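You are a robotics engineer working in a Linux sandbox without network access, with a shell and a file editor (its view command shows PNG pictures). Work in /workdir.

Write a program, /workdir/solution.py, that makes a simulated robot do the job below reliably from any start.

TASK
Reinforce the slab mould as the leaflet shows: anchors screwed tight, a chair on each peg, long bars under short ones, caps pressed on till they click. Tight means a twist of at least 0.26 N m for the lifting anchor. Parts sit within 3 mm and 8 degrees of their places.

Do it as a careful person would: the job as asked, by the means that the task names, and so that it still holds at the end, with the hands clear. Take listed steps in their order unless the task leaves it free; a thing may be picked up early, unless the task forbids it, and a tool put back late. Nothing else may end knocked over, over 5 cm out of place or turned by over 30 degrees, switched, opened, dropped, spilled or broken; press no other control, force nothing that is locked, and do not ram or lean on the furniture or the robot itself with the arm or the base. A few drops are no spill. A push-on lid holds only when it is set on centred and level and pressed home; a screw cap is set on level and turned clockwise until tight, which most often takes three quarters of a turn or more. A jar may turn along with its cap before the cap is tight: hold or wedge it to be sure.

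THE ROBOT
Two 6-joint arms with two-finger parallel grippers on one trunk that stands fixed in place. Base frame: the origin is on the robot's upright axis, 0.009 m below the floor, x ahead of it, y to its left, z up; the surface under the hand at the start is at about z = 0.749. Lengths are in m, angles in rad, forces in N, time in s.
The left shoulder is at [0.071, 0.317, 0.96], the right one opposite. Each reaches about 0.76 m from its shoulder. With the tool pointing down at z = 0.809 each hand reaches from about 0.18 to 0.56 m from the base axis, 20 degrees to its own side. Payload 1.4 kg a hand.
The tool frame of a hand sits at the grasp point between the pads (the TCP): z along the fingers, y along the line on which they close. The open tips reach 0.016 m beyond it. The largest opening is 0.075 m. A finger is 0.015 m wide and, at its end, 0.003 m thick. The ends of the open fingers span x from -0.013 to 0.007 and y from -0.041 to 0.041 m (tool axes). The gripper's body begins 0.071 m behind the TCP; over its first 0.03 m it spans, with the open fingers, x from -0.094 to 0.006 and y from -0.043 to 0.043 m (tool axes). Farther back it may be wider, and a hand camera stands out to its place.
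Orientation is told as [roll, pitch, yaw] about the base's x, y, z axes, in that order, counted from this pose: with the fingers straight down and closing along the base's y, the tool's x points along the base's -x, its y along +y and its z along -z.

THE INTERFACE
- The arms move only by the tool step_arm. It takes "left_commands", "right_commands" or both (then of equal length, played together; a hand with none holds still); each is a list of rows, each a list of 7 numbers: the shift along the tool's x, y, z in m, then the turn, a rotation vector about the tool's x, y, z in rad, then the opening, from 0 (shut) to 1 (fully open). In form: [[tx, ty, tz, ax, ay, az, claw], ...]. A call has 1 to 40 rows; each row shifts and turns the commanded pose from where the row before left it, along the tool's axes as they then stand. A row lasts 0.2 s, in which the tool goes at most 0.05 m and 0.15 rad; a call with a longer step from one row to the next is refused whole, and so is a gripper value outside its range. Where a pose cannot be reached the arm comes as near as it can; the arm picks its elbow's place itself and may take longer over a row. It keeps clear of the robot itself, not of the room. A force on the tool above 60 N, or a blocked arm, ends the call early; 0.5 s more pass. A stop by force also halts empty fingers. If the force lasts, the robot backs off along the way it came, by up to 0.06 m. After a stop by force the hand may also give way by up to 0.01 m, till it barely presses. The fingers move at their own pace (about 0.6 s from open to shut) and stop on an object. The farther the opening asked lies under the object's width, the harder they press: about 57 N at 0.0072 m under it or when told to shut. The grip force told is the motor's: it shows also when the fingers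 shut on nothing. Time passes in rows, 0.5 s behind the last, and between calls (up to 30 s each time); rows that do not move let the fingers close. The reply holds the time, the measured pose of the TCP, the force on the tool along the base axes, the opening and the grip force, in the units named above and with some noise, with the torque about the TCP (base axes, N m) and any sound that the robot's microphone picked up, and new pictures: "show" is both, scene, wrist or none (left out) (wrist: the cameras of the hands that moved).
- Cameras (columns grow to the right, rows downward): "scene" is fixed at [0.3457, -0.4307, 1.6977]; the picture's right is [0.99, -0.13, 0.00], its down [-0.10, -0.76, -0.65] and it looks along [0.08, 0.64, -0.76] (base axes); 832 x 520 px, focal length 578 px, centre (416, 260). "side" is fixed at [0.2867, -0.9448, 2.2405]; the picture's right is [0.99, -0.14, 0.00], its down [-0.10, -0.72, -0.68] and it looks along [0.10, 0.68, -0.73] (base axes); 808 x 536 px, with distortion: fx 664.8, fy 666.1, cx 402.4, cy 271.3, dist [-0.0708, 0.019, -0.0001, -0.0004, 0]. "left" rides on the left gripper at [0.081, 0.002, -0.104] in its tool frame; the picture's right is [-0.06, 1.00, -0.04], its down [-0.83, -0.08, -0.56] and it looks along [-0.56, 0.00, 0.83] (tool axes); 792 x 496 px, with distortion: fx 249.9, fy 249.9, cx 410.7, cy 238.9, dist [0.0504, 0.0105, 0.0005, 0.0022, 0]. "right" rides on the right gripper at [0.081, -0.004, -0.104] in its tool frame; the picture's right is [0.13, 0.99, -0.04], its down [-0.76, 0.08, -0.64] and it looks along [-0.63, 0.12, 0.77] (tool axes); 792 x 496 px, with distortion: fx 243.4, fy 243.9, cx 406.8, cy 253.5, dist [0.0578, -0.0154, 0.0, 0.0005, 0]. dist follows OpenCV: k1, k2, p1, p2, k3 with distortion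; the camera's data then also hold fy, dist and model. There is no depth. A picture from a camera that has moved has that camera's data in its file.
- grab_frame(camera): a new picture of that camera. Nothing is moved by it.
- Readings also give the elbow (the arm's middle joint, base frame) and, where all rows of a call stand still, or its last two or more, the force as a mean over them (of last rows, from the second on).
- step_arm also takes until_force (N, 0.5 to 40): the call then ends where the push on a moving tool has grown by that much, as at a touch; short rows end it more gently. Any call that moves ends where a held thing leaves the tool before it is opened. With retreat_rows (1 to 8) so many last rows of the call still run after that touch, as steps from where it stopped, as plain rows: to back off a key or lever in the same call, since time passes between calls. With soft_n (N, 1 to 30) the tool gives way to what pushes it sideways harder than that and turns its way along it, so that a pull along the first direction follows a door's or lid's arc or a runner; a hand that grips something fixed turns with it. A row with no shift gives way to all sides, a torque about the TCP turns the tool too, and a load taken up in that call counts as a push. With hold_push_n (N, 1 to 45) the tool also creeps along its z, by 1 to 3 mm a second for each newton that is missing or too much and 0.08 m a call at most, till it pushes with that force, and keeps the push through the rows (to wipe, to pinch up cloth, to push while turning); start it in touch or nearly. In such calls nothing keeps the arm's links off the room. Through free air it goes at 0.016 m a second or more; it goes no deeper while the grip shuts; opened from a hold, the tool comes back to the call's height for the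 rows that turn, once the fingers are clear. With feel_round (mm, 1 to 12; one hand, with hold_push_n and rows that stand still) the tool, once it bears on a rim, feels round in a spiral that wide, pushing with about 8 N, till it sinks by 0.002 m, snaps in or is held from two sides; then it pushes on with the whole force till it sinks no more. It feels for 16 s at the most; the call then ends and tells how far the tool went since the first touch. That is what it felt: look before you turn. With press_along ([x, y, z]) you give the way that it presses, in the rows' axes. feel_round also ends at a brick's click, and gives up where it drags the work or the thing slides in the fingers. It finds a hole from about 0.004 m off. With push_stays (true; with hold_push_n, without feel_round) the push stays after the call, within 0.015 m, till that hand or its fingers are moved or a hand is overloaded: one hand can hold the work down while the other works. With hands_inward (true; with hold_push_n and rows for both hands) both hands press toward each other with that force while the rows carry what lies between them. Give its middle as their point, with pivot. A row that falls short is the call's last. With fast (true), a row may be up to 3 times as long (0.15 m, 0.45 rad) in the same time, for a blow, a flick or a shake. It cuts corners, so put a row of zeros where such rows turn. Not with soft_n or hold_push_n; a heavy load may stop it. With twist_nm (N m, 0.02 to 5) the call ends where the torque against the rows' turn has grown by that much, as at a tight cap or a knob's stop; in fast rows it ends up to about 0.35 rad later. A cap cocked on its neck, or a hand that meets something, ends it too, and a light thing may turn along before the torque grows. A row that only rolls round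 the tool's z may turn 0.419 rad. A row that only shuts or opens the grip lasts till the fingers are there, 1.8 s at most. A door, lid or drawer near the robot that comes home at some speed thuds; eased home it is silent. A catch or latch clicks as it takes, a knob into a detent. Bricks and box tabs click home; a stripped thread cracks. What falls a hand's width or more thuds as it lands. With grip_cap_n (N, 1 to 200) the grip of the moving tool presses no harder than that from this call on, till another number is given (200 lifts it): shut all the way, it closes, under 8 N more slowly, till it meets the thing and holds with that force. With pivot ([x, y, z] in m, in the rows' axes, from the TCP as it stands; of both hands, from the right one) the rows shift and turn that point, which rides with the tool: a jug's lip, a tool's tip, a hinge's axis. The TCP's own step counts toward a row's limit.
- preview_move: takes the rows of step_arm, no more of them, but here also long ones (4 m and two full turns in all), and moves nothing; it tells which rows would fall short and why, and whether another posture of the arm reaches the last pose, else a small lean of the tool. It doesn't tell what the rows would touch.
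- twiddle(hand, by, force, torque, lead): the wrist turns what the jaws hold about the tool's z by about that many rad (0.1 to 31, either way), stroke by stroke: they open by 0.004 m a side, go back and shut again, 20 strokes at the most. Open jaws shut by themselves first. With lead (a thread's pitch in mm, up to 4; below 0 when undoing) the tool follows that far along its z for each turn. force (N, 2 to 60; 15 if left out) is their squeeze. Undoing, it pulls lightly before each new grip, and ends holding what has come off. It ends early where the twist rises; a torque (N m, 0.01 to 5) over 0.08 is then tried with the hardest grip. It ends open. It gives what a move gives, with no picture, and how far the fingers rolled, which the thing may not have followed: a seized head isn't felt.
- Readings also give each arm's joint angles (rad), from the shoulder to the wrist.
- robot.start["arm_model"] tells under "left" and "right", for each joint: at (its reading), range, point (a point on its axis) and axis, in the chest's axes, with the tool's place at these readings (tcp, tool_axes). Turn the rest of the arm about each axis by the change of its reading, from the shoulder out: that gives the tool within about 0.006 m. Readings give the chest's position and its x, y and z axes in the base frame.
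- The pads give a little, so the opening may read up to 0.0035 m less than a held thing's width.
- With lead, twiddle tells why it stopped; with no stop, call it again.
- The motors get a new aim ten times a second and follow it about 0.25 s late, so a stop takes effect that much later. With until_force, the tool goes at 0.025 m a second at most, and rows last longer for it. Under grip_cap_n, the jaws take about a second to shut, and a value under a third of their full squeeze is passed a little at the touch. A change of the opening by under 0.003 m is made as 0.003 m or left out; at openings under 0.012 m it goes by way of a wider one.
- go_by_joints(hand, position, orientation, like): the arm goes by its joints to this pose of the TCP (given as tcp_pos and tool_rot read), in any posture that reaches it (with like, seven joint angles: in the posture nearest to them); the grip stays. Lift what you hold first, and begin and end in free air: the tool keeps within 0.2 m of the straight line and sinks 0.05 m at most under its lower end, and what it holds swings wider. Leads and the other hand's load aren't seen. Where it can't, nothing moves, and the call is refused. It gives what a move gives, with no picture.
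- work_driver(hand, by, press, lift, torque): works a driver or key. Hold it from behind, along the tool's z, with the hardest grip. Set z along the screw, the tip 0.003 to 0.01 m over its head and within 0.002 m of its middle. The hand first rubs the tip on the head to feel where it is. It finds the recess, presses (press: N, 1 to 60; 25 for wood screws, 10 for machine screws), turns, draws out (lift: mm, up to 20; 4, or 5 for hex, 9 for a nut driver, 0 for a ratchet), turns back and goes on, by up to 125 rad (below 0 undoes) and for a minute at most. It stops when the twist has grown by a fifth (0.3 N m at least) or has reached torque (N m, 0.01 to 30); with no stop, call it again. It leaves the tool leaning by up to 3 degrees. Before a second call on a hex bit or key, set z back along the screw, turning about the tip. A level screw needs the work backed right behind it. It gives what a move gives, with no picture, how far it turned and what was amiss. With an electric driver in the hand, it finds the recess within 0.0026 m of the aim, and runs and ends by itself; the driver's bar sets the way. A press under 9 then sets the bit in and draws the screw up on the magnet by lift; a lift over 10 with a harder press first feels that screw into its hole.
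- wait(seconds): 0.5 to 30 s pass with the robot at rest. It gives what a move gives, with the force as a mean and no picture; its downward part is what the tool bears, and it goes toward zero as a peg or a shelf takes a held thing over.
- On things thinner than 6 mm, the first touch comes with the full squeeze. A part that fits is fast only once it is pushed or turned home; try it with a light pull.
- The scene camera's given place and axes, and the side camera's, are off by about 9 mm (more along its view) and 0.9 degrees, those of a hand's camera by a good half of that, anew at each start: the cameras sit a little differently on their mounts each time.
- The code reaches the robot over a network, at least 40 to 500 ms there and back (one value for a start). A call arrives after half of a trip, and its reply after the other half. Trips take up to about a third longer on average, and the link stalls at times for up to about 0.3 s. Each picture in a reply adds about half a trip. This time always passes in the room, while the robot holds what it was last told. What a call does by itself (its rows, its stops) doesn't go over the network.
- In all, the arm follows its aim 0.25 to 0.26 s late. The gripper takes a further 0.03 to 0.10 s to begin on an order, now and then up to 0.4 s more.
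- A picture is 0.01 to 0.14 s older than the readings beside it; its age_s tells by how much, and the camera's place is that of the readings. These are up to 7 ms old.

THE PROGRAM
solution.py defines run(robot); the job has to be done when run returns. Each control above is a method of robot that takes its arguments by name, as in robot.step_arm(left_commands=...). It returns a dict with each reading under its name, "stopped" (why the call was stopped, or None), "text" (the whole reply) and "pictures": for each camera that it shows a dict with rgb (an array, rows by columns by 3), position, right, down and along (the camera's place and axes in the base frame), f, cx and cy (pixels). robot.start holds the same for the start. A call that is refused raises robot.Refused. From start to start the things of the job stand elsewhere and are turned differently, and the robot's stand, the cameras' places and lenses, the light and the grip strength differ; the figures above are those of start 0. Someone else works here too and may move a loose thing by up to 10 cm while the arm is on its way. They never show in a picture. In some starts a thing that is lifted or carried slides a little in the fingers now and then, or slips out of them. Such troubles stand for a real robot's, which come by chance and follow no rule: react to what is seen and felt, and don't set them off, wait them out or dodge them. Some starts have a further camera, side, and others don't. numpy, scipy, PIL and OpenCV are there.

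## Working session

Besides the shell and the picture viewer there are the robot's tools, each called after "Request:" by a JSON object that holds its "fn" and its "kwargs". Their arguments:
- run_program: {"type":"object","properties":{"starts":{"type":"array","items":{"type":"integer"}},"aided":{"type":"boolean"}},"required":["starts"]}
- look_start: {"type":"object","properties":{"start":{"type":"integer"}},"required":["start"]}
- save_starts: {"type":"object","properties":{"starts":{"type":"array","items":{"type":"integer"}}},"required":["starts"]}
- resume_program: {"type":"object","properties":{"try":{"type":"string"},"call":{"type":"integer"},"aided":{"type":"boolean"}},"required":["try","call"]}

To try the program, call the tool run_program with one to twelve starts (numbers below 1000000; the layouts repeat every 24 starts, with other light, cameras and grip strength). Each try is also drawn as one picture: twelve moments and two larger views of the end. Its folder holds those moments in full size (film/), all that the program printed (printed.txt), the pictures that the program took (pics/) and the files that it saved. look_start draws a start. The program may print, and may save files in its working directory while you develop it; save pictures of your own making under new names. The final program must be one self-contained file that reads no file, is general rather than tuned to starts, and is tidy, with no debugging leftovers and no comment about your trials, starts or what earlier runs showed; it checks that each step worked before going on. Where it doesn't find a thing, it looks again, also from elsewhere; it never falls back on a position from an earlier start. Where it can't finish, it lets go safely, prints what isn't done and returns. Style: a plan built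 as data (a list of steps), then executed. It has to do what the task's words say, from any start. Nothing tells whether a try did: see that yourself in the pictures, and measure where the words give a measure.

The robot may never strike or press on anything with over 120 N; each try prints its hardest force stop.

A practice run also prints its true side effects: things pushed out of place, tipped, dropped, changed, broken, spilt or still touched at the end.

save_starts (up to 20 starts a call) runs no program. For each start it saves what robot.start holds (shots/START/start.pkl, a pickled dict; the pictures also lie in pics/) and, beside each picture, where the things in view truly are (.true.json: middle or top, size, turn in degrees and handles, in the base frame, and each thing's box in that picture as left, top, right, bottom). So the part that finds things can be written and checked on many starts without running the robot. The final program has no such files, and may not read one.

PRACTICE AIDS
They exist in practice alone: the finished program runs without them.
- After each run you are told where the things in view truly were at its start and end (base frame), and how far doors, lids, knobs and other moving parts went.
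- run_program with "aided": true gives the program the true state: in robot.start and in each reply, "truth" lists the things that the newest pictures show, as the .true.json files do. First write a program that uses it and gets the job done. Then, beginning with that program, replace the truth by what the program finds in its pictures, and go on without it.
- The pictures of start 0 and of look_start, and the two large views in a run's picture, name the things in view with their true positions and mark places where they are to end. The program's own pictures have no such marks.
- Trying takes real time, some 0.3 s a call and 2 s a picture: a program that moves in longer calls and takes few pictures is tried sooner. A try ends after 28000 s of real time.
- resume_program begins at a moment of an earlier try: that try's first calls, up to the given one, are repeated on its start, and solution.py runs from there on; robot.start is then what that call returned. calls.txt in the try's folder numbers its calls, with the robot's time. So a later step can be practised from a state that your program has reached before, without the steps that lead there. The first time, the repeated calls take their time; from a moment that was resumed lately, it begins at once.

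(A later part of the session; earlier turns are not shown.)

```bash
cd /workdir && cat src/s5_things.py src/s6_finding.py
```

```text
# ---------------------------------------------------------------------------- things

def ring(radius, height, angles=np.arange(24) * PI / 12):
    return np.c_[radius * np.cos(angles), radius * np.sin(angles), np.full(len(angles), height)]


def lathe(*profile):
    """A convex round piece from pairs of radius and height."""
    return np.vstack([ring(*pair) for pair in profile])


def prong(*profile):
    """A quarter of a round piece, cut back by half a slot's width on both sides."""
    return np.vstack([np.vstack([ring(r, z, np.linspace(np.arcsin(slot / r), np.arccos(slot / r), 5)),
                                 [slot, slot, z]]) for r, slot, z in profile])


@dataclass(eq=False)
class Solid:
    """A box, or a cylinder about its z, that the hands have to keep clear of."""
    pose: np.ndarray
    half: np.ndarray
    round: bool = False

    def distance(self, points):
        x, y, z = np.moveaxis(np.abs(apply(inv(self.pose), points)), -1, 0)
        spans = (np.hypot(x, y), z) if self.round else (x, y, z)
        over = np.array([span - half for span, half in zip(spans, self.half[-len(spans):])])
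        return np.sqrt((np.maximum(over, 0) ** 2).sum(0)) + np.minimum(over.max(0), 0)

    def hides(self, points, eye):
        """Whether the box round this solid lies between an eye and each point."""
        start, end = apply(inv(self.pose), eye), apply(inv(self.pose), points)
        shares = np.array([(side * self.half - start) / (end - start + 1e-12) for side in (-1, 1)])
        return np.maximum(shares.min(0).max(-1), 0) < np.minimum(shares.max(0).min(-1), 1)

    @cached_property
    def corners(self):
        return apply(self.pose, (lathe((1, -1), (1, 1)) if self.round else grid(*[[-1, 1]] * 3)) * self.half)


def box(corners, pose=np.eye(4)):
    return Solid(pose @ shift(*corners.mean(0)), np.ptp(corners, axis=0) / 2)


def room_among(solids, points, radii, most):
    """For each set of balls about some points, how far it stays from all the solids."""
    room = np.full(len(points), most)
    low, high = (points - radii[:, None]).min(1) - most, (points + radii[:, None]).max(1) + most
    for solid in solids:
        near = ((solid.corners.max(0) > low) & (solid.corners.min(0) < high)).all(1)
        if near.any():
            room[near] = np.minimum(room[near], (solid.distance(points[near]) - radii).min(1))
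    return room


@dataclass(eq=False)
class Kind:
    """A sort of thing: convex pieces in nominal millimetres about its middle and its z axis, the change of
    colour at its outline, and the tilts at which it can rest."""
    name: str
    pieces: list
    edge: tuple
    shine: float = 0.0
    tilts: tuple = (PI / 2,)
    spins: int = 32

    @cached_property
    def half(self):
        return np.vstack(self.pieces).max(0)

    @cached_property
    def drums(self):
        """Radius, bottom and top of the cylinders round its pieces."""
        return np.unique(np.round([(norm(piece[:, :2], axis=1).max(), piece[:, 2].min(), piece[:, 2].max())
                                   for piece in self.pieces], 1), axis=0)

    @cached_property
    def twins(self):
        """The turns that leave it alike."""
        spun = turn(2, np.arange(self.spins) * 2 * PI / self.spins)
        return np.vstack([spun, spun @ turn(0, PI)]) if self in BARS else spun

    def contrast(self, rise):
        """How much a change of colour looks like the step from such a thing to its background."""
        return rise @ np.float32(self.edge) + self.shine * np.abs(rise @ np.float32([0.2, 0.4, 0.4]))


PEGS = grid([60, -60], [0, -110, 110], [0])
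STUDS = grid([0], [-55, 55], [0])
PEG_HEIGHT, STUD_HEIGHT, FLOOR_HEIGHT, WALL_HEIGHT = 8.2, 9.2, 21, 62.4
INNER, OUTER = np.array([120, 170]), np.array([138, 188])
WALLS = [grid(*span, [0, WALL_HEIGHT]) * [side, side, 1] for side in (-1, 1)
         for span in (([INNER[0], OUTER[0]], [-OUTER[1], OUTER[1]]), ([-OUTER[0], OUTER[0]], [INNER[1], OUTER[1]]))]
MOULD = Kind("mould", WALLS + [lathe((3.6, 0), (3.6, 5), (2.75, PEG_HEIGHT)) + peg for peg in PEGS]
             + [lathe((6, 0), (6, STUD_HEIGHT)) + stud for stud in STUDS], (0.3, 0.5, -1.2))
ANCHOR = Kind("anchor", [lathe((13, -28.2), (13, 18.3)), lathe((13, 18.3), (17.1, 22.3), (17.1, 28.2))],
              (1.0, 0, -1.0), shine=0.6, tilts=(PI / 2 - 0.081, 0, PI))
PRONGS = apply(turn(2, np.arange(4) * PI / 2), prong((15.7, 5.9, -3), (15.7, 5.9, 18.8), (15, 7.9, 23.4)))
CHAIR = Kind("chair", [lathe((20.5, -23.4), (20.5, -20.8)), lathe((15.7, -20.8), (15.7, -3)), *PRONGS],
             (1.2, 0, -0.8), tilts=(0, PI / 2 + 0.13, PI), spins=4)
CAP = Kind("cap", [lathe((19.6, -8), (19.6, 6), (18.4, 7.8))], (-1.0, 1.25, 0), tilts=(0, PI / 2))
LONG_BAR = Kind("long bar", [lathe((5, -155), (5, 155))], (1.2, 0, -1.1), shine=0.2)
SHORT_BAR = Kind("short bar", [lathe((5, -105), (5, 105))], (1.2, 0, -1.1), shine=0.2)
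BARS = (LONG_BAR, SHORT_BAR)
EDGE_BIAS = 0.25


@dataclass(eq=False)
class Thing:
    """A thing at its pose. Its size is the true length of a nominal millimetre."""
    kind: Kind
    pose: np.ndarray
    size: float
    match: float = 0.0
    seen: int = 0
    doubt: np.ndarray = None

    @property
    def middle(self):
        return self.pose[:3, 3]

    @property
    def axis(self):
        return self.pose[:3, 2]

    @property
    def pieces(self):
        return [apply(self.pose, piece * self.size) for piece in self.kind.pieces]

    @property
    def solid(self):
        return Solid(self.pose, self.kind.half * self.size, round=True)

    @cached_property
    def solids(self):
        return [Solid(self.pose @ shift(z=(low + high) / 2), np.array([radius, radius, (high - low) / 2]), True)
                for radius, low, high in self.kind.drums * self.size]

    def move(self, pose):
        self.pose = pose
        self.__dict__.pop("solids", None)

    def resting(self, spot, yaw, tilt):
        """This thing as it would rest on a spot."""
        turned = replace(self, pose=turn(2, yaw) @ turn(1, tilt))
        return replace(self, pose=shift(*spot - UP * np.vstack(turned.pieces)[:, 2].min()) @ turned.pose)

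    def edges(self, view, mask, span, pivot):
        """How far the outline misses the edges in a view, which of them are clear, and how a step moves it."""
        points, normals = view.outline(self.pieces, mask)
        if len(points) == 0:
            return np.zeros((0, 11))
        pixels, depth = view.project(points), (points - view.eye) @ view.pose[:3, 2]
        reach = np.clip(span * view.focus / np.median(depth), 2, 30)
        offsets, places = across(pixels, normals, reach)
        colours = view.colour(places)
        usable = sample(mask, places, False)
        miss, rise = edge_offsets(colours, offsets, lambda rise: self.kind.contrast(rise) * usable)
        push = np.c_[normals * view.focus, -((pixels - view.centre) * normals).sum(1)] @ view.pose[:3, :3].T
        push, lever = push / depth[:, None], points - pivot
        clear = rise > 3 + 0.06 * colours.mean((1, 2))
        return np.c_[miss, clear, clear / (1 + (3 * miss / reach) ** 2) ** 2 / reach ** 2,
                     push, np.cross(lever, push), (lever * push).sum(1), np.ones(len(miss))]

    def fitted(self, sights, spread, axes, spans, company=()):
        """This thing with its outline laid onto the edges in some pairs of view and mask.

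        The spread tells how far place, turn and size may give, along the axes. The edges are sought
        within each of the spans in turn, and may all lie a little inside or outside of the outline.
        The company, triples of thing, view and mask, moves along with it.
        """
        basis = block_diag(axes, axes, np.eye(2))
        prior = basis @ np.diag(np.maximum([*spread, EDGE_BIAS], 1e-5) ** -2) @ basis.T
        group = [(self, *sight) for sight in sights] + list(company)
        step, thing = np.zeros(8), self
        for span in spans:
            motion, rows = thing.pose @ inv(self.pose), [np.zeros((0, 11))]
            for member, view, mask in group:
                moved = Thing(member.kind, motion @ member.pose, thing.size)
                rows.append(moved.edges(view, mask, span * MM, thing.middle))
            rows = np.vstack(rows)
            (miss, clear, weights), slope = rows[:, :3].T, rows[:, 3:]
            doubt = inv(slope.T @ (slope * weights[:, None]) + prior)
            change = doubt @ (slope.T @ (weights * miss) - prior @ step)
            step = step + change
            match = (clear * np.exp(-((miss - slope @ change) / 1.3) ** 2)).sum() / max(len(rows), 25)
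            thing = replace(self, pose=nudged(self.pose, step[:6]), size=self.size * (1 + step[6]),
                            match=match, seen=len(rows), doubt=np.sqrt(np.diag(doubt)))
        return thing


# ---------------------------------------------------------------------------- finding things

LEAFLET_HALF = np.array([0.155, 0.215, 0.004])


def mosaic(sights, cells, feature, normal=UP):
    """Mean of a colour feature at some cells, favouring views from near and square on, and its weight."""
    total, weight = 0.0, 1e-9
    for view, mask in sights:
        pixels, towards = view.project(cells), view.eye - cells
        share = sample(mask, pixels, False) * (0.3 * (towards @ normal) / (towards ** 2).sum(-1)) ** 2
        total, weight = total + feature(view.colour(pixels)) * share, weight + share
    return total / weight, weight


def plane_cells(pose, half, pitch):
    """Cells in a rectangle about the origin of a pose; rows run along its x."""
    xs, ys = (np.arange(-round(h / pitch), round(h / pitch) + 1) * pitch for h in half)
    return apply(pose, grid(xs, ys, [0.0])).reshape(len(xs), len(ys), 3)


def peak(image):
    return np.unravel_index(np.argmax(image), image.shape)


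def find_mould(views, height):
    """The mould, found by its yellow floor and fitted by its walls, pegs and studs."""
    sights, pitch = [(view, view.clear) for view in views], 0.005
    cells = plane_cells(shift(0.5, 0, height + 0.04), (0.5, 0.9), pitch)
    yellow, weight = mosaic(sights, cells, lambda colour: tint(colour, 1, 2))
    yellow = np.where(weight > 0.05, np.maximum(yellow, np.median(yellow[weight > 1])), 0).astype(np.float32)
    yaws, scores = np.arange(-PI / 2, PI / 2, 0.04), []
    for yaw in yaws:
        inside = np.abs(plane_cells(turn(2, -yaw), (0.22, 0.22), pitch)[..., :2]) < INNER * MM
        scores.append(cv2.filter2D(yellow, -1, inside.all(-1) / inside.all(-1).sum()))
    best = peak(np.array(scores))
    guess = Thing(MOULD, shift(*cells[best[1:]][:2], height + FLOOR_HEIGHT * MM) @ turn(2, yaws[best[0]]), MM)
    return guess.fitted(sights, [0.03, 0.03, 0.02, 0, 0, 0.2, 0.05], np.eye(3), (30, 25, 20, 15, 10, 8, 6, 4, 3, 2, 2))


def find_trunk(views):
    """The robot's trunk, where the calibrated cameras see it."""
    shape = TRUNK - TRUNK.mean(0)
    guess = Thing(Kind("trunk", [shape / MM], (0.5, 0.3, 0)), shift(*TRUNK.mean(0) - 0.008 * UP), MM)
    seen = guess.fitted([(view, 1 - grow(view.hand, 4)) for view in views], [0.01] * 6 + [0], np.eye(3), (25, 18, 12, 8, 5, 3))
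    return box(shape, (seen if seen.match > 0.25 else guess).pose)


def find_leaflet(views, points, ground):
    """The board that leans behind the mould, found by its print and its brightness."""
    x, y, z = apply(inv(ground), points).T
    raised = points[(x > 0.17) & (x < 0.6) & (np.abs(y) < 0.4) & (z > 0.02) & (z < 0.3)]
    plane = fit_plane(raised, 0.003, lambda normals: np.abs(np.abs(normals[:, 2]) - 0.5) < 0.25)
    if plane is None:
        raise Trouble("the leaflet's board was not found")
    centre, normal, _ = plane
    face = shift(*centre) @ turn(2, heading(-normal)) @ turn(1, -np.arccos(normal[2]))
    face = face @ shift(LEAFLET_HALF[0] - (centre[2] - ground[2, 3]) / face[2, 0])
    cells = plane_cells(face, (0.1, 0.45), 0.005)
    bright, _ = mosaic([(view, view.clear) for view in views], cells, lambda colour: colour[..., 0], normal)
    window = np.ones(round(2 * LEAFLET_HALF[1] / 0.005) | 1)
    middle = cells[len(cells) // 2, np.argmax(np.convolve(np.quantile(bright, 0.7, axis=0), window, "same"))]
    return Solid(frame(middle - normal * LEAFLET_HALF[2], face[:3, :3]), LEAFLET_HALF)


def find_rack(sights, ground, size):
    """The two rails and the spine of the bars' rack, which stands in line with the mould."""
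    cells = plane_cells(ground @ shift(0, 330 * size, 18 * size), (84 * size, 136 * size), 2 * size)
    colour, _ = mosaic(sights, cells, lambda colour: np.moveaxis(colour, -1, 0))
    off_rail = np.abs(np.abs(np.arange(-84, 85, 2)) - 65)
    step = np.abs(colour[:, off_rail < 7].mean(1) - colour[:, np.abs(off_rail - 15) < 4].mean(1)).sum(0)
    middle = 330 + 2 * (np.argmax(np.convolve(np.minimum(step, np.median(step)), np.ones(97), "valid")) - 20)
    return [box((grid(xs, [-half, half], [0, top]) + [0, middle, 0]) * size, ground)
            for xs, half, top in (([-75, -55], 102, 25), ([55, 75], 102, 25), ([-55, 55], 18, 7))]


class Bench:
    """What is known of the bench and of the things on it."""

    def __init__(self, views, points):
        self.mould = find_mould(views, np.median(points[np.abs(points[:, 2] - 0.75) < 0.05, 2]) - 0.005)
        if self.mould.match < 0.3:
            raise Trouble("the mould was not found")
        self.size = self.mould.size
        self.ground = self.mould.pose @ shift(z=-FLOOR_HEIGHT * self.size)
        self.height = self.ground[2, 3]
        self.leaflet = find_leaflet(views, points, self.ground)
        self.stand = np.vstack([self.leaflet.corners, self.leaflet.corners * [1, 1, 0] + UP * self.height
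                                - 0.15 * self.leaflet.pose[:3, 2] * [1, 1, 0]])
        self.walls = [box(wall * [1, 1, 1 + FLOOR_HEIGHT / WALL_HEIGHT] * self.size, self.ground) for wall in WALLS]
        self.trunk = find_trunk(views)
        self.parts, self.fixed = [], []
        sights = [(view, self.unhidden(view)) for view in views]
        self.rack = find_rack(sights, self.ground, self.size)
        tints, weight = mosaic(sights, plane_cells(self.ground, (0.2, 0.55), 0.01),
                               lambda colour: np.array([tint(colour, 0, 1), tint(colour, 0, 2)]))
        self.tints = np.median(tints[:, weight > np.median(weight)], 1)

    def solids(self, but=None):
        return ([self.leaflet, self.trunk] + self.walls + self.rack
                + [solid for part in self.parts if part is not but for solid in part.solids])

    def clearance(self, poses, balls, but=None, most=0.04):
        """How far some balls stay from everything, at each of several poses.

        Height over the bench top or the mould's floor counts threefold, since fingertips have to go near them.
        """
        points = apply(poses, balls[:, :3])
        height = ((points - self.dropped(points))[..., 2] - balls[:, 3]).min(1)
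        return np.minimum(3 * height, room_among(self.solids(but), points, balls[:, 3], most))

    def worth(self, lens, cameras, points):
        """How well a camera like that of the view lens sees each point from each of several poses."""
        eyes = cameras[:, None, :3, 3]
        seen = sample(1 - grow(lens.hand, 25), lens.project(points, cameras), False) > 0
        for solid in self.walls + [self.leaflet, self.trunk]:
            seen &= ~solid.hides(points, eyes)
        towards = eyes - points
        return seen * np.clip(unit(towards)[..., 2], 0, 0.85) * 0.2 / np.maximum(norm(towards, axis=-1), 0.17)


    def unhidden(self, view, thing=None, but=None):
        """Mask of a view without the known parts and whatever else hides a thing, or the bench top."""
        solids = [solid for part in self.parts if part is not but for solid in part.solids]
        if thing is None:
            pieces = [self.stand] + [solid.corners for solid in solids + self.walls]
        else:
            corners = thing.solid.corners
            level = corners[:, 2].min()
            solids += [solid for solid in self.walls + [self.leaflet] if solid.hides(corners, view.eye).any()]
            pieces = [np.maximum(solid.corners, [-np.inf, -np.inf, level]) for solid in solids
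                      if solid.corners[:, 2].max() > level + 0.002]
        return view.clear & (1 - grow(view.cover(pieces), 2))

    def sights(self, views, thing, count, but=None):
        """The views that show a thing best and from different sides, each with its mask."""
        points, ranked = apply(thing.pose, grid([0], [0], np.linspace(-1, 1, 9)) * thing.solid.half), []
        for view in views:
            seen = sample(view.clear, view.project(points), False) > 0
            for solid in self.walls + [self.leaflet]:
                seen &= ~solid.hides(points, view.eye)
            towards = view.eye - thing.middle
            ranked.append((seen.mean() * np.sqrt(abs(towards[2])) / norm(towards) ** 1.5, unit(towards), view))
        chosen = []
        for worth, side, view in sorted(ranked, key=lambda entry: -entry[0]):
            if worth > 0.6 and len(chosen) < count and all(norm(side - other) > 0.25 for other, _ in chosen):
                chosen.append((side, view))
        return [(view, self.unhidden(view, thing, but)) for _, view in chosen]

    def likeness(self, kind, colour):
        """How much a colour is that of a kind of part and not of the bench: red for caps, else grey."""
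        if kind is CAP:
            return np.clip((tint(colour, 0, 1) - self.tints[0] - 0.05) / 0.15, 0, 1)
        return np.clip(1.3 * (0.8 - tint(colour, 0, 2) / self.tints[1]), 0, 1)

    def dropped(self, points):
        """Points let down onto the mould's floor or the bench top."""
        inside = (np.abs(apply(inv(self.ground), points)[..., :2]) < OUTER * self.size).all(-1)
        return points * [1, 1, 0] + UP * (self.height + inside[..., None] * FLOOR_HEIGHT * self.size)


def spots(image, cells, length, radius):
    """Places and directions in which a mosaic shows a stroke of some half length and radius, best first."""
    pitch = norm(cells[1, 0] - cells[0, 0])
    yaws, scores = np.arange(0, PI, 0.004 / (length + 0.001)), []
    for yaw in yaws:
        x, y, _ = np.moveaxis(plane_cells(turn(2, -yaw), [length + 3 * radius] * 2, pitch), -1, 0)
        away = np.hypot(np.maximum(np.abs(x) - length, 0), y) / radius
        inside, around = away < 1, (away > 1.8) & (away < 2.8)
        scores.append(cv2.filter2D(image, -1, inside / inside.sum() - around / around.sum()))
    score, best = np.max(scores, 0), np.argmax(scores, 0)
    while score.max() > 0.12:
        spot, yaw = cells[peak(score)], yaws[best[peak(score)]] + heading(cells[1, 0] - cells[0, 0])
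        yield score.max(), spot, yaw
        local = np.abs(apply(inv(shift(*spot) @ turn(2, yaw)), cells))
        score[np.hypot(np.maximum(local[..., 0] - length, 0), local[..., 1]) < 2 * radius] = 0


def freedom(thing, slide, swing):
    """Spread and axes for fitting a resting part. A bar may also lie higher, lower or aslant."""
    loose = thing.kind in BARS
    axes = turn(2, heading(thing.axis))[:3, :3]
    return np.array([slide, slide, slide / 2 * loose, 0, swing / 10 * loose, swing, 0]), axes


def ends_agree(bench, sights, bar):
    """Whether a bar shows just short of both of its ends, and not just beyond them."""
    along = np.multiply.outer([1, -1], bar.kind.half[2] + np.multiply.outer([-1, 1], np.arange(8, 36, 2)))
    cells = apply(bar.pose, np.multiply.outer(along * bar.size, UP))
    likeness, weight = mosaic(sights, cells, lambda colour: bench.likeness(bar.kind, colour))
    inside, beyond = np.median(np.where(weight > 0.05, likeness, [[1], [0]]), -1).T
    return (inside - beyond).min() > 0.2


def recognise(bench, views, kind, tilt, spot, yaw):
    """The part of some kind and tilt that best fits what the views show at a spot."""
    if kind in BARS:
        starts = grid([0], [0, 8, 16], [0])
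    elif tilt % PI == 0:
        starts = grid([0], [0], np.arange(3 if kind is CHAIR else 1) * PI / 6)
    elif kind is ANCHOR:
        starts = grid([-8, 0, 8], [0], [0, PI])
    else:
        starts = grid([0], [0], np.arange(10) * PI / 5)
    guesses = [Thing(kind, np.eye(4), bench.size).resting(spot + apply(turn(2, yaw), [x, 0, z]) * MM, yaw + angle, tilt)
               for x, z, angle in starts]
    sights = bench.sights(views, guesses[0], 6)
    best = max((guess.fitted(sights[:3], *freedom(guess, 0.01, 0.3), (9, 6, 4, 3)) for guess in guesses),
               key=lambda guess: guess.match)
    best = best.fitted(sights, *freedom(best, 0.005, 0.15), (5, 3, 2, 2))
    lowest = np.vstack(best.pieces)
    best.move(shift(z=max((bench.dropped(lowest) - lowest)[:, 2].max(), 0) * (kind in BARS)) @ best.pose)
    return replace(best, match=0.0) if kind in BARS and sights and not ends_agree(bench, sights, best) else best


def find_parts(bench, views, wanted):
    """Add parts of the wanted kinds to the bench. Returns the kinds still missing, and doubtful finds."""
    wanted, doubtful = list(wanted), []
    cells = bench.dropped(plane_cells(bench.ground @ shift(0.08), (0.35, 0.6), 0.003))
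    for attempt, kind in itertools.product(range(3), (CAP, LONG_BAR, SHORT_BAR, CHAIR, ANCHOR)):
        if kind not in wanted or attempt >= len(kind.tilts):
            continue
        image, weight = mosaic([(view, bench.unhidden(view)) for view in views], cells + 0.014 * UP,
                               lambda colour: bench.likeness(kind, colour))
        radius = np.clip(kind.half[0], 6, 14)
        length = max(kind.half[2] - radius, 0) * abs(np.sin(kind.tilts[attempt]))
        found = spots(np.float32(image * np.minimum(weight / 0.1, 1)), cells, length * bench.size, radius * bench.size)
        found = [(score, recognise(bench, views, kind, kind.tilts[attempt], spot, yaw))
                 for score, spot, yaw in itertools.islice(found, min(len(wanted), 2 * wanted.count(kind)) + 6)]
        for score, part in sorted(found, key=lambda find: -find[0] / 2 - find[1].match):
            if part.match < 0.5 or part.match + score < 1.0 or part.seen < 120:
                doubtful.append(part)
            elif kind in wanted and all(other.solid.distance(part.middle) > 3 * MM for other in bench.parts):
                bench.parts.append(part)
                wanted.remove(kind)
    return wanted, sorted(doubtful, key=lambda part: -part.match)
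```

```bash
cd /workdir && cat src/s7_moving.py src/s8a_planning.py
```

```text
# ---------------------------------------------------------------------------- moving about

PARKED = {"left": np.array([0.9, 0.0, 1.6, 1.4, 0.0, 0.0]), "right": np.array([-0.9, 0.0, 1.6, 1.4, 0.0, 0.0])}
FREE_AIR = 0.025
ROBOT = [box(TRUNK)] + [Solid(pose, np.array([0.05, 0.05, 0.12]), True) for pose in SHOULDERS.values()]


def loop(corners, spacing):
    """Points along a closed polygon."""
    return np.vstack([np.linspace(a, b, int(norm(b - a) / spacing) + 1, endpoint=False)
                      for a, b in zip(corners, np.roll(corners, -1, 0))])


def hand_balls(arm, shut, wide):
    """Balls that stand for a hand whose fingers move between two openings."""
    order, points = [0, 1, 3, 2], []
    tip, root = (FINGER[rows][order] + np.outer([0, 1, 1, 0], [0, (wide - shut) / 2, 0])
                 for rows in (slice(0, 4), slice(4, 12, 2)))
    for share in np.linspace(0, 1, 9) ** 1.5:
        points += both_fingers(loop(tip + (root - tip) * share, 0.009 + 0.02 * share), shut)
    points = np.vstack(points + [loop(HAND_BODY[k::2][order], 0.025) for k in (0, 1)])
    stalk = np.linspace([*arm.mount[:3, 3], 0.022], [0, 0, -0.125, 0.012], 5)
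    wrist = np.linspace([-0.044, 0, -0.125, 0.04], [-0.044, 0, -0.24, 0.045], 5)
    return np.vstack([np.c_[points, 0.03 * (FINGER[0, 2] - points[:, 2])], stalk, wrist])


def part_balls(part, pose):
    """Balls that stand for a part at some pose."""
    radius, _, half = part.solid.half
    if part.kind in BARS:
        return np.c_[apply(pose, grid([0], [0], np.linspace(radius - half, half - radius, 40))), np.full(40, radius)]
    points = np.vstack(part.kind.pieces)[::2] * part.size
    return np.c_[apply(pose, points), np.zeros(len(points))]


def own_room(arm, joints, balls):
    """How far a hand stays from where the robot, which goes by its readings, would stop it short of itself."""
    points = apply(SHOULDERS[arm.name] @ forward(joints), balls[:, :3])
    return 2 * (room_among(ROBOT, points, balls[:, 3], 0.03) - 0.006)


class Mover:
    """Takes the hands through free air and points their cameras."""

    def __init__(self, rig, bench):
        self.rig, self.bench = rig, bench
        self.random = np.random.default_rng(0)

    def balls(self, arm):
        hand = hand_balls(arm, arm.gap, max(arm.gap, arm.opening))
        return hand if arm.held is None else np.vstack([hand, part_balls(arm.held, arm.hold)])

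    def shortfall(self, arm, path):
        """By how much a joint path lacks room. It may begin in a tight place, if it leads away from it."""
        joints = np.vstack([np.linspace(a, b, int(np.abs(b - a).max() / 0.08) + 8) for a, b in zip(path, path[1:])])
        poses = arm.pose_at(joints)
        room = np.minimum(self.bench.clearance(poses, self.balls(arm), arm.held),
                          own_room(arm, joints, hand_balls(arm, arm.gap, max(arm.gap, arm.opening))))
        gone = norm(poses[:, :3, 3] - poses[0, :3, 3], axis=1)
        return (np.minimum(0.8 * room[0] + 0.12 * gone, FREE_AIR) - room).max()

    def roomiest(self, arm, paths):
        """The first of some paths that has room, or else the one that comes nearest to it."""
        tried = []
        for path in paths:
            tried.append((self.shortfall(arm, path), len(tried), path))
            if tried[-1][0] <= 0:
                break
        if not tried or min(tried)[0] > 0.012:
            raise Trouble("no free way was found for the hand")
        return min(tried)[2]

    def way_up(self, arm, joints):
        """A joint path from a posture to one in which hand and load are above everything."""
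        pose, balls = arm.pose_at(joints), self.balls(arm)
        level = self.bench.height + (FLOOR_HEIGHT + WALL_HEIGHT) * self.bench.size + FREE_AIR

        def lowest(poses):
            return (apply(poses, balls[:, :3])[..., 2] - balls[:, 3]).min(-1)

        if lowest(pose) > level and self.bench.clearance(pose[None], balls, arm.held)[0] > FREE_AIR:
            return [joints]
        outward = turn(2, joints[0])[:3, :3]
        boldness = np.linspace(0, 1.5, 300)[:, None]
        steps = self.random.normal([-0.05, 0, 0.03, 0, -0.15, 0], [0.07, 0.05, 0.03, 0.1, 0.25, 0.1], (300, 6))
        steps = (steps * boldness) @ block_diag(outward, outward).T + np.eye(6)[2] * (level + 0.01 - lowest(pose))
        poses = np.array([nudged(pose, step) for step in steps])
        ends = arm.joints_for(poses)
        return self.roomiest(arm, [[joints, end] for end in ends[(joint_room(ends) > 0.02) & (lowest(poses) > level)][:60]])

    def route(self, arm, goal):
        rise, fall = self.way_up(arm, arm.links), self.way_up(arm, goal)
        a, b = rise[-1], fall[-1]
        high = np.r_[(a + b)[0] / 2, 0.3, 1.2, 1.4, 0, (a + b)[5] / 2]
        vias = (a + b) / 2 + np.linspace(0.2, 1.2, 40)[:, None] * (self.random.normal(high, 0.2, (40, 6)) - (a + b) / 2)
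        over = self.roomiest(arm, [[a, b]] + [[a, via, b] for via in vias[joint_room(vias) > 0.02]])
        return rise[1:] + over[1:] + fall[-2::-1]

    def go(self, arm, goal, look=False):
        """Take an arm to some joint angles, with the other arm parked."""
        for other in self.rig.arms:
            if other is not arm and np.abs(other.links - PARKED[other.name]).max() > 0.1:
                self.follow(other, self.route(other, PARKED[other.name]))
        self.rig.command(arm, arm.command)
        arm.drift, arm.bias = np.eye(4), np.zeros(6)
        return self.follow(arm, self.route(arm, goal), look=look)

    def follow(self, arm, path, **options):
        stop, views = self.rig.play({arm: path}, pace=0.7, **options)
        if arm.held and arm.gap < 0.003:
            raise Lost(arm.held)
        if stop:
            raise Trouble(f"the {arm.name} hand was stopped: {stop}")
        return views

    def look_at(self, points, need=1.0, arms=None, unlike=()):
        """Take a picture from where some points show best, and from another side than the views unlike."""
        options = []
        for arm in arms or self.rig.arms:
            joints = self.random.uniform([-0.6, -0.3, 0.5, 0.6, -0.5, -1.9], [0.6, 1.3, 2.4, 1.5, 0.5, 1.9], (4000, 6))
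            aims = self.random.choice(points, len(joints), p=None if np.isscalar(need) else need / need.sum())
            joints[:, 0] = np.clip(joints[:, 0] + heading(aims - arm.base[:3, 3]), -1.3, 1.3)
            poses = arm.pose_at(joints)
            fair = (np.abs(poses[:, 2, 3] - self.bench.height - 0.2) < 0.1) & (poses[:, 2, 2] < -0.55)
            joints, cameras = joints[fair][:700], poses[fair][:700] @ arm.mount
            merit = (self.bench.worth(arm.lens, cameras, points) * need).sum(1)
            for view in unlike:
                sides = unit(cameras[:, :3, 3] - points.mean(0)) - unit(view.eye - points.mean(0))
                merit *= np.minimum(norm(sides, axis=1) / 0.7, 1)
            merit *= 1 - 0.04 * np.abs(joints - arm.links).max(1)
            options += [(merit[k], arm, joints[k]) for k in np.argsort(-merit)[:150]]
        for _, arm, joints in sorted(options, key=lambda option: -option[0]):
            lowered = shift(z=np.array([0, -0.05])) @ arm.pose_at(joints)
            balls = hand_balls(arm, 0, FULL_GAP)
            if (min(self.bench.clearance(lowered[:1], balls), own_room(arm, joints[None], balls)) > FREE_AIR
                    and (apply(lowered[1], balls[:, :3])[:, 2] - balls[:, 3]).min() > self.bench.height + FREE_AIR):
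                arm.opening = FULL_GAP
                return self.go(arm, joints, look=True)[0]
        raise Trouble("no place to look from was found")


# ---------------------------------------------------------------------------- choosing grasps

HOVER = 0.055
LEAST_MARGIN = 0.004
SHORTEST_STROKE = 8
WIDTHS = {ANCHOR: (26, 34.2), CHAIR: (29, 31.4), CAP: (39.3, 39.3), LONG_BAR: (10, 10), SHORT_BAR: (10, 10)}


def holds_of(part):
    """The ways to hold a part, as its poses in the tool's frame, with the cost of each.

    The pads close across the part's axis, which passes them at some depth beyond the TCP. The pitch
    is the angle by which the fingers lean away from that axis.
    """
    all_round = np.arange(-20, 21) * 0.12
    if part.kind in BARS:
        along, spin, pitch, depth = grid([-32, 0, 32], [0], PI / 2 + np.arange(-3, 8) * 0.13, [8, 12.5]).T
        cost = np.abs(along) / 100 + (depth - 8) / 10
    elif part.kind is CHAIR:
        along, spin, pitch, depth = grid([-2, 13], np.arange(6) * PI / 12, all_round, [8]).T
        cost = (along + 2) / 25 + 0.3 * np.abs(spin - PI / 4)
    elif part.kind is CAP:
        along, spin, pitch, depth = grid([-4, 0, 2.5, 4.5], [0], all_round, [8]).T
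        cost = np.abs(along) / 20
    else:
        along, spin, pitch, depth = grid([-6, 23], [0], all_round, [8]).T
        by_shank = np.where((pitch < -0.65) | (pitch > 1.25), 0, np.inf)
        cost = np.where(along < 0, by_shank, 1.0 * (np.abs(pitch) > 0.65))
    tools = shift(z=along * part.size) @ turn(2, spin) @ turn(1, PI - pitch) @ shift(z=-depth * MM)
    return inv(tools[cost < np.inf]), cost[cost < np.inf]


def raised(tools, height):
    """Tool poses lifted along the plane between the fingers."""
    closing = tools[..., :3, 1]
    return shift(*np.moveaxis(height * unit(UP - closing * closing[..., 2:]), -1, 0)) @ tools


def strain(joints):
    """The cost of postures near a joint's limit or with a straight elbow, where the arm is least exact."""
    room = joint_room(joints)
    return np.where(room > 0.03, 4 * np.maximum(0.15 - room, 0) + 2 * np.maximum(0.9 - joints[..., 2], 0), np.inf)


@dataclass
class Leg:
    """One carry on a part's way: the arm, its grasp, where the part is put, and the cost of the whole way."""
    arm: Arm
    part: Thing
    tool: np.ndarray
    target: np.ndarray
    cost: float


class Planner:
    """Chooses grasps, and places to put a part down for another grasp."""

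    def __init__(self, arms, bench):
        self.arms, self.bench = arms, bench
        self.random = np.random.default_rng(1)
        corners = [solid.corners for solid in bench.walls + bench.rack] + [part.middle for part in bench.parts]
        self.firm = ConvexHull(np.vstack(corners)[:, :2]).equations

    def balls(self, arm, part, margin=LEAST_MARGIN):
        narrow, wide = np.array(WIDTHS[part.kind]) * part.size
        return hand_balls(arm, narrow + 2 * LEAST_MARGIN, wide + 2 * margin)

    def opening(self, arm, part, tool):
        """An opening that leaves the fingers about as much room outside as inside."""
        for margin in (0.014, 0.011, 0.008, 0.006, LEAST_MARGIN):
            if self.bench.clearance(raised(tool[None], 0.003), self.balls(arm, part, margin), part)[0] > 0.6 * margin:
                break
        return WIDTHS[part.kind][1] * part.size + 2 * margin

    def costs(self, arm, tools, balls, but):
        """The cost of taking each of some tool poses from above."""
        above = raised(tools, HOVER)
        cost = strain(arm.joints_for(tools)) + 0.3 * strain(arm.joints_for(above))
        cost += np.where(tools[..., 2, 2] < -0.4, 1.2 * (1 + tools[..., 2, 2]) + 0.5 * np.abs(tools[..., 2, 1]), np.inf)
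        for poses, least in ((tools, 0.0015), (above, 0.004)):
            fair = cost < np.inf
            if fair.any():
                room = np.minimum(self.bench.clearance(poses[fair], balls, but, most=0.02),
                                  own_room(arm, arm.joints_for(poses[fair]), balls))
                cost[fair] += np.where(room > least, (0.0035 / np.maximum(room, least)) ** 2, np.inf)
        return cost

    def reach(self, arm, part, pose, holds, sweep=0):
        """For each hold, the cost and the tool pose of the best grasp of a part at a pose.

        With a sweep, the hand must be able to turn the part clockwise through so many of its twins.
        """
        tools = pose @ part.kind.twins @ inv(holds)[:, None]
        cost = self.costs(arm, tools, self.balls(arm, part), part)
        cost = np.max([np.roll(cost, step, 1) for step in range(sweep + 1)], 0)
        return cost.min(1), tools[np.arange(len(holds)), cost.argmin(1)]

    def best_sweep(self, arm, part, pose, holds, sweeps):
        """Cost, tool pose and sweep of the best grasp, where longer sweeps are worth some cost."""
        options = []
        for sweep in sweeps:
            cost, tools = self.reach(arm, part, pose, holds, sweep)
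            options.append((cost.min() + 8 / (sweep + 1), tools[cost.argmin()], sweep))
        return min(options, key=lambda option: option[0])

    def stages(self, part, tilts, count):
        """Some roomy places on the bench top or the mould's floor where a part could rest."""
        bench, tries = self.bench, 150 * count
        spots = apply(bench.ground, self.random.uniform([-0.25, -0.55, 0], [0.3, 0.5, 0], (tries, 3)))
        rests = np.array([part.resting(np.zeros(3), 0, tilt).pose for tilt in tilts])
        poses = (shift(*bench.dropped(spots).T) @ turn(2, self.random.uniform(-PI, PI, tries))
                 @ self.random.choice(rests, tries))
        balls = part_balls(part, np.eye(4))
        points = apply(poses, balls[::3, :3])[..., :2]
        bumps = apply(bench.mould.pose, np.vstack([PEGS, STUDS]) * bench.size)[:, :2]
        nearest = np.min([norm((spots - arm.base[:3, 3])[:, :2], axis=1) for arm in self.arms], 0)
        poses = poses[((points @ self.firm[:, :2].T + self.firm[:, 2]).max((1, 2)) < 0.01) & (nearest < 0.52)
                      & (norm(points[:, :, None] - bumps, axis=-1).min((1, 2)) > 0.018)]
        room = bench.clearance(shift(z=0.012) @ poses, balls, part, most=0.03)
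        return poses[np.argsort(-room, kind="stable")[:min(count, (room > 0.012).sum())]]

    def next_leg(self, parts, goal):
        """The first carry of the cheapest way that takes one of some parts to a goal, maybe over stages."""
        part, carrier = parts[0], next((arm for arm in self.arms if arm.held), None)
        holds, own = holds_of(part)
        sweep = SHORTEST_STROKE * (part.kind is ANCHOR)

        def table(thing, pose, arms, holds):
            grasps = [self.reach(arm, thing, pose, holds, sweep * (pose is goal)) for arm in arms]
            cost, tools = map(np.array, zip(*grasps))
            if pose is goal:
                cost = 2 * cost + np.where((sweep > 0) & (holds[:, 2, 2] > -0.8), np.inf, 0)
            return cost, tools

        starts = [] if carrier else [table(thing, thing.pose, self.arms, holds) for thing in parts]
        stand_in = part if len(parts) == 1 else replace(part)
        stops, costs, laden, upright = [], [], [], [PI / 2 * (part.kind in BARS)]
        for count, tilts, enough in ((0, (), 3.6), (20, upright, 5.2), (40, upright, 6.5), (60, part.kind.tilts[:2], 0)):
            for pose in self.stages(stand_in, tilts, count) if count else [goal]:
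                stops.append(pose)
                costs.append(table(stand_in, pose, self.arms, holds)[0])
                laden += [table(part, pose, [carrier], carrier.hold[None])[0].item()] if carrier else []
            between = np.array([(row + costs + own).min((1, 2)) + 1 for row in costs])
            onward = np.r_[0, np.min(between + np.r_[0, between[0, 1:]], 1)[1:]]
            legs = [Leg(carrier, part, None, stop, 1 + cost + rest) for stop, cost, rest in zip(stops, laden, onward)]
            for thing, (cost, tools) in zip(parts, starts):
                total = 1 + cost + own + costs + onward[:, None, None]
                stop, arm, hold = peak(-total)
                legs.append(Leg(self.arms[arm], thing, tools[arm, hold], stops[stop], total.min()))
            best = min(legs, key=lambda leg: leg.cost)
            if best.cost < enough or starts and min(cost.min() for cost, _ in starts) == np.inf:
                break
        return best
```

```bash
cd /workdir && cat src/s8b_hands.py
```

```text
# ---------------------------------------------------------------------------- handling parts

ENTRY = {ANCHOR: 2, CHAIR: 8, CAP: 5, LONG_BAR: 26, SHORT_BAR: 16}
PROUD = {ANCHOR: 7, CHAIR: 0, CAP: 3.4, LONG_BAR: 0, SHORT_BAR: 0}
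WEIGHT = {ANCHOR: 2.0, CHAIR: 0.2, CAP: 0.1, LONG_BAR: 1.9, SHORT_BAR: 1.3}
THREAD_PITCH, TIGHT_TORQUE = 1.75, 0.5
CAP_FORCE, GREATEST_LAG = 49, 0.2


def misfit(thing, pose):
    """The step from a thing to the nearest twin of a pose."""
    twins = pose @ thing.kind.twins
    step = difference(thing.pose, twins[np.argmax((twins[:, :3, :3] * thing.pose[:3, :3]).sum((1, 2)))])
    if thing.kind is not CHAIR:
        step[3:] -= thing.axis * (step[3:] @ thing.axis)
    return step


def pinched(hold):
    """The pose into which closing pads push a part: its axis midway between them."""
    axis = hold[:3, 2]
    flat = unit(axis * [1, 0, 1])
    contact = hold[:3, 3] + axis * ((0.008 * UP - hold[:3, 3]) @ axis)
    return nudged(shift(*contact * [1, 0, 1]), np.r_[0, 0, 0, np.cross(axis, flat)]) @ shift(*-contact) @ hold


def looseness(view):
    """How many times less exact than usual the camera's pose is, which grows as the elbow straightens."""
    return 1 + 8 * max(0.9 - view.joints[2], 0)


def about(point, angles):
    """Turns about the upright through a point."""
    return shift(*point) @ turn(2, angles) @ shift(*-point)


class Eyes(Mover):
    """Measures parts on the bench, in the hand and in the mould."""

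    def register(self, view):
        """Correct a view, and its arm while it stays near, by the mould's floor and the parts fixed on it."""
        bench, loose = self.bench, looseness(view)
        floor = view.cover([apply(bench.mould.pose, grid([-1, 1], [-1, 1], [0]) * [*INNER + 6, 0] * bench.size)])
        covered = grow(view.cover([solid.corners for part in bench.parts for solid in part.solids]), 4)
        marks = [(part, view, bench.unhidden(view, part, part)) for part in bench.fixed if part.kind not in BARS]
        marks.append((bench.mould, view, view.clear & floor & (1 - covered)))
        spread = np.repeat([0.001, 0.002, 0], [3, 3, 1]) * loose
        seen = replace(bench.mould, pose=view.tool).fitted([], spread, np.eye(3), np.geomspace(3 + loose, 1.5, 5), marks)
        note("register", seen.match, seen.seen, difference(seen.pose, view.tool) * 1e3)  # DEBUG
        if seen.match > 0.45 and seen.seen > 200 and norm(view.tool[:3, 3] - bench.mould.middle) < 0.3:
            view.arm.drift = view.tool @ inv(seen.pose) @ view.arm.drift
            view.place(np.zeros(6))
        return view

    def sight(self, view, part, span):
        """A resting part as one view shows it, sought within so many millimetres."""
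        spread, axes = freedom(part, span * MM / 2, span / 100 * (part.kind is CHAIR or abs(part.axis[2]) < 0.9))
        spread[2], spread[4] = 0.0003 * looseness(view) ** 1.5, 0
        sights = [(view, self.bench.unhidden(view, part, part))]
        seen = max((part.fitted(sights, spread, axes, np.geomspace(first, 1.5, 6)) for first in (3, span)),
                   key=lambda fit: fit.match)
        note("sight", part.kind.name, seen.match, seen.seen, difference(part.pose, seen.pose) * 1e3)  # DEBUG
        show(view, seen, sights[0][1])  # DEBUG
        return seen

    def inspect(self, part, views=()):
        """Measure a part's whole pose from three sides; a bar is looked at end by end."""
        views, corners = list(views), part.solid.corners
        aims = np.split(corners, 2) if part.kind in BARS else [corners] * 2
        while len(views) < 3:
            views.append(self.register(self.look_at(aims[len(views) % 2][::6], unlike=views)))
        sights = [(view, self.bench.unhidden(view, part, part)) for view in views]
        spread = [0.004] * 3 + [0.06, 0.06, 0.15 * (part.kind is CHAIR), 0]
        seen = max((part.fitted(sights, spread, part.pose[:3, :3], np.geomspace(span, 1.5, 7)) for span in (4, 12)),
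                   key=lambda fit: fit.match)
        note("inspect", part.kind.name, seen.match, seen.seen, difference(part.pose, seen.pose) * 1e3)  # DEBUG
        for view, mask in sights: show(view, seen, mask)  # DEBUG
        if seen.match < 0.42:
            raise Lost(part)
        part.move(seen.pose)

    def check_hold(self, view):
        """See how the held part lies in the fingers."""
        arm, part = view.arm, view.arm.held
        part.move(view.tool @ arm.hold)
        sights = [(view, self.bench.unhidden(view, part, part))]
        closing = view.tool[:3, 1]
        axes = np.c_[np.cross(closing, part.axis), closing, part.axis]
        spin = 0.06 * (part.kind is CHAIR)
        seen = part.fitted(sights, [0.001, 0.0007, 0.001, 0.015, 0.03, spin, 0], axes, (4, 3, 2, 1.5, 1.5))
        for swing in sorted(np.arange(-6, 7) / 4, key=abs):
            if seen.match > (0.65 if swing else 0.8):
                break
            guess = replace(part, pose=view.tool @ shift(z=0.008) @ turn(1, swing) @ shift(z=-0.008) @ arm.hold)
            fit = guess.fitted(sights, [0.005, 0.0007, 0.005, 0.03, 0.2, 4 * spin, 0], axes, (9, 6, 4, 3, 2, 1.5, 1.5))
            seen = fit if fit.match > seen.match + 0.08 else seen
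        note("hold", arm.gap * 1e3, seen.match, seen.seen, difference(arm.hold, inv(view.tool) @ seen.pose) * 1e3)  # DEBUG
        show(view, seen, sights[0][1])  # DEBUG
        if seen.match > 0.45 and seen.seen > 30:
            part.move(seen.pose)
            arm.hold = inv(view.tool) @ seen.pose


class Hands(Eyes):
    """Picks parts up, seats them, screws and presses."""

    def __init__(self, rig, bench):
        super().__init__(rig, bench)
        self.planner = Planner(rig.arms, bench)

    def aim(self, arm, joints, last, push=0.0, way=-UP):
        """The command that brings soft joints from the last angles to new ones against their friction, and pushes."""
        force = push * way + UP * (WEIGHT[arm.held.kind] if arm.held else 0)
        give = force @ jacobian(joints, shift(z=0.012))[:3] / STIFFNESS
        return np.clip(joints + arm.bias + np.tanh((joints - last) / 0.002) * FRICTION + give, JOINT_LOW, JOINT_HIGH)

    def servo(self, arm, tool, push=0.0, look=False):
        """One step of bringing the tool exactly to a pose nearby."""
        joints = arm.joints_for(tool)
        if joint_room(joints) < -0.03:
            raise Trouble(f"the {arm.name} hand can't reach its pose")
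        views = self.follow(arm, [self.aim(arm, joints, arm.links, push)], look=look)
        if not push:
            arm.bias = np.clip(arm.bias + 0.5 * (joints - arm.links), -BIAS_LIMIT, BIAS_LIMIT)
        note("servo", push, difference(tool, arm.tool) * 1e3, arm.force)  # DEBUG
        return views[0] if look else None

    def settle(self, arm, tool, within, point=(0, 0, 0.01)):
        """Servo till a point in the tool's frame is near its place, above all sideways. Returns its miss."""
        for _ in range(5):
            self.servo(arm, tool)
            miss = apply(arm.tool, point) - apply(tool, point)
            if norm(miss * [1, 1, 0.4]) < within:
                break
        return miss

    def grip(self, arm, opening):
        """Move the fingers while the arm presses on nothing."""
        arm.opening = opening
        self.follow(arm, [self.aim(arm, arm.motors, arm.motors)], rest=2)

    def grasp(self, arm, part, tool):
        """Look at a part from just above, reach down to it and take it."""
        grasp = inv(part.pose) @ tool
        for hidden in (False, True):
            arm.opening = self.planner.opening(arm, part, tool)
            view = self.register(self.go(arm, arm.joints_for(raised(tool, HOVER)), look=True)[0])
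            seen = part if hidden else self.sight(view, part, 12)
            if hidden or seen.match > 0.5 and seen.seen > 70:
                break
            self.inspect(part)
        part.move(seen.pose)
        if norm((part.pose @ grasp - tool)[:3, 3]) > 0.004 * (1 + looseness(view)):
            raise Trouble(f"the {part.kind.name} has moved")
        for height in (0.045, 0.03, 0.016, 0.006):
            view = self.servo(arm, raised(part.pose @ grasp, height), look=height == 0.016 and arm.links[2] < 0.9)
            seen = view and self.sight(view, part, 6)
            if seen and seen.match > 0.6 and seen.seen > 70:
                part.move(seen.pose)
        if norm(self.settle(arm, part.pose @ grasp, 0.0015)) > 0.004:
            raise Trouble(f"the fingers don't get round the {part.kind.name}")
        self.take(arm, part)

    def take(self, arm, part):
        """Shut the fingers on the part that is between them."""
        opening = arm.opening
        self.grip(arm, 0)
        narrow, wide = np.array(WIDTHS[part.kind]) * part.size
        note("take", arm.gap / part.size)  # DEBUG
        if not narrow - 0.004 < arm.gap < wide + 0.003:
            self.grip(arm, opening)
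            raise Lost(part)
        arm.held, arm.hold = part, pinched(inv(arm.tool) @ part.pose)

    def let_go(self, arm):
        self.rig.command(arm, self.aim(arm, arm.motors, arm.motors, WEIGHT[arm.held.kind] / 2))
        part, arm.held = arm.held, None
        self.grip(arm, self.planner.opening(arm, part, arm.tool))

    def lift(self, arm, look=True):
        """Draw the hand straight up, as far as it goes. Returns the view from there."""
        joints = arm.joints_for(raised(arm.tool, np.array([0, 0.006, 0.018, 0.034, HOVER - 0.005])))
        joints = np.vstack([arm.links, joints[joint_room(joints) > -0.03]])
        arm.bias = np.zeros(6)
        views = self.follow(arm, [self.aim(arm, b, a) for a, b in zip(joints, joints[1:])], look=look)
        return views[0] if look else None

    def carry(self, arm, target, exact):
        """Bring the held part to just above a target. Returns the twin of it that the part is turned to."""
        part = arm.held
        sweeps = range(16, 3, -2) if exact and part.kind is ANCHOR else [0]
        cost, tool, _ = self.planner.best_sweep(arm, part, target, arm.hold[None], sweeps)
        if cost == np.inf:
            raise Trouble(f"the {part.kind.name} is held so that it can't be put there")
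        target = tool @ arm.hold
        view = self.go(arm, arm.joints_for(raised(tool, HOVER)), look=True)[0]
        lowest = (ENTRY[part.kind] * exact + 7) * part.size
        for heights in ((0.048, lowest + 0.009, lowest), ()):
            part.move(view.tool @ arm.hold)
            self.check_hold(self.register(view))
            if np.abs(difference(tool, target @ inv(arm.hold)) / np.repeat([0.005, 0.12], 3)).max() > 1:
                raise Trouble(f"the {part.kind.name} has slid in the fingers")
            for height in heights:
                view = self.servo(arm, shift(z=height) @ target @ inv(arm.hold), look=height == lowest)
        return target

    def seat(self, arm, target):
        """Lower the held part into its seat, trying beside it where it doesn't go in."""
        part = arm.held
        entry = ENTRY[part.kind] * part.size
        foot = apply(arm.hold, -UP * part.solid.half[2] * (part.kind not in BARS))
        for offset in np.vstack([np.zeros((2, 3)), ring(0.0016, 0)[[0, 12, 4, 16, 8, 20]]]):
            tool = shift(*offset) @ target @ inv(arm.hold)
            self.settle(arm, shift(z=entry + 0.003) @ tool, 0.0008, foot)
            self.servo(arm, shift(z=entry - 0.003) @ tool, push=0.5)
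            if part.kind in BARS:
                self.servo(arm, shift(z=0.006) @ tool)
                miss = self.settle(arm, shift(z=0.001) @ tool, 0.001, foot) - 0.004 * UP
            else:
                self.servo(arm, shift(z=-0.002) @ tool, push=3)
                miss = apply(arm.tool, foot) - apply(tool, foot)
            note("seat", miss * 1e3)  # DEBUG
            if miss[2] < (0.0007 if part.kind is CAP else 0.0025):
                return
        raise Trouble(f"the {part.kind.name} does not go into its seat")

    def set_down(self, arm, target):
        """Put the held part on the bench top or the mould's floor."""
        part, target = arm.held, self.carry(arm, target, exact=False)
        self.servo(arm, shift(z=-0.002) @ target @ inv(arm.hold), push=1)
        part.move(target)
        self.let_go(arm)
        self.lift(arm, look=False)

    def stroke(self, arm, anchor):
        """Turn the held anchor clockwise as far as the arm can. Returns the angle, and whether it is tight."""
        start, step = arm.tool, 0.05
        tools = about(anchor.middle, -step * np.arange(70)) @ start
        free = self.planner.costs(arm, tools, self.planner.balls(arm, anchor), anchor) < 3
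        tools = tools[:np.argmin(np.r_[[True] * 3, free[3:], False])]
        joints = arm.joints_for(tools[::2])
        path = [self.aim(arm, b, a, 3) for a, b in zip(joints, joints[1:])]

        def turned():
            return (heading(start[:3, 1]) - heading(arm.tool[:3, 1]) + 1) % (2 * PI) - 1

        stop, _ = self.rig.play({arm: path}, twist_nm=0.7 * TIGHT_TORQUE)
        for tool in tools[max(int(turned() / step), 0) + 1:][:12] if stop else []:
            self.servo(arm, tool, push=2)
            note("twist", turned(), arm.torque)  # DEBUG
            if arm.torque[2] > TIGHT_TORQUE:
                break
        note("stroke", len(path), turned(), arm.torque, arm.force, (arm.tool - tools[-1])[:3, 3] * 1e3, bool(stop))  # DEBUG
        return turned(), arm.torque[2] > TIGHT_TORQUE

    def screw(self, anchor, goal):
        """Screw an anchor that stands on its stud down till it is tight, stroke by stroke."""
        holds, own = holds_of(anchor)
        holds, total = holds[(holds[:, 2, 2] < -0.8) & (own == 0)], 0.0
        while total < 2 * PI * (PROUD[ANCHOR] / THREAD_PITCH + 3):
            options = [(*self.planner.best_sweep(arm, anchor, anchor.pose, holds, range(16, 3, -2)), arm)
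                       for arm in self.rig.arms if self.rig.carrier in (arm, None)]
            cost, tool, sweep, arm = min(options, key=lambda option: option[0])
            if cost == np.inf:
                raise Trouble("the anchor can't be reached for turning")
            if not arm.held:
                self.grasp(arm, anchor, tool)
            elif total:
                self.let_go(arm)
                back = arm.joints_for(about(anchor.middle, np.arange(-sweep, 1) * 2 * PI / ANCHOR.spins) @ tool)
                self.follow(arm, back[np.argmin(norm(back - arm.links, axis=1)):], pace=1.5, fast=True)
                self.servo(arm, tool)
                self.take(arm, anchor)
            turned, tight = self.stroke(arm, anchor)
            total += max(turned, 0.5)
            proud = anchor.middle[2] - goal[2, 3] - THREAD_PITCH * anchor.size * turned / (2 * PI)
            anchor.move(shift(z=max(proud, 0)) @ goal)
            if tight:
                return
        raise Trouble("the anchor does not get tight")

    def press(self, cap):
        """Press a cap down with the shut fingertips. Returns whether it clicked.

        The push leans a little toward the line from the wrist, which is the arm's softest joint.
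        """
        top = cap.middle + UP * (cap.solid.half[2] - 0.002)
        azimuth, tilt = grid(np.arange(-6, 7) / 4, np.arange(0.08, 0.8, 0.03)).T
        options = []
        for arm in self.rig.arms:
            tools = (shift(*top) @ turn(2, heading(top - arm.base[:3, 3]) + azimuth) @ turn(1, PI - tilt)
                     @ shift(z=-FINGER[0, 2]))
            cost = self.planner.costs(arm, tools, hand_balls(arm, 0, 0), cap) + np.abs(azimuth) + 8 * np.abs(tilt - 0.2)
            options.append((cost.min(), arm, tools[cost.argmin()]))
        cost, arm, tool = min(options, key=lambda option: option[0])
        if cost == np.inf:
            raise Trouble("the cap can't be reached for pressing")
        arm.opening = 0
        self.register(self.go(arm, arm.joints_for(raised(tool, 0.03)), look=True)[0])
        for height in (0.018, 0.009, 0.003):
            self.servo(arm, raised(tool, height))
        lean = unit(tool[:3, :3] @ (WRIST_TO_TCP + WRIST_LINK * UP)) * [1, 1, 0]
        way, joints, commands = lean * min(1, 0.28 / norm(lean)) - UP, arm.joints_for(tool), [arm.command]
        self.rig.heard = ""
        for push in range(3, 2 * CAP_FORCE, 6):
            commands.append(self.aim(arm, joints, arm.links, push, way))
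            if "snap" in self.rig.heard or arm.force[2] > CAP_FORCE or (
                    norm((forward(commands[-1]) - forward(arm.motors))[:3, 3]) > GREATEST_LAG):
                break
            self.follow(arm, commands[-1:])
        note("press", self.rig.heard, arm.force, norm((forward(arm.command) - forward(arm.motors))[:3, 3]))  # DEBUG
        self.follow(arm, commands[-2::-1])
        self.lift(arm, look=False)
        return "snap" in self.rig.heard
```

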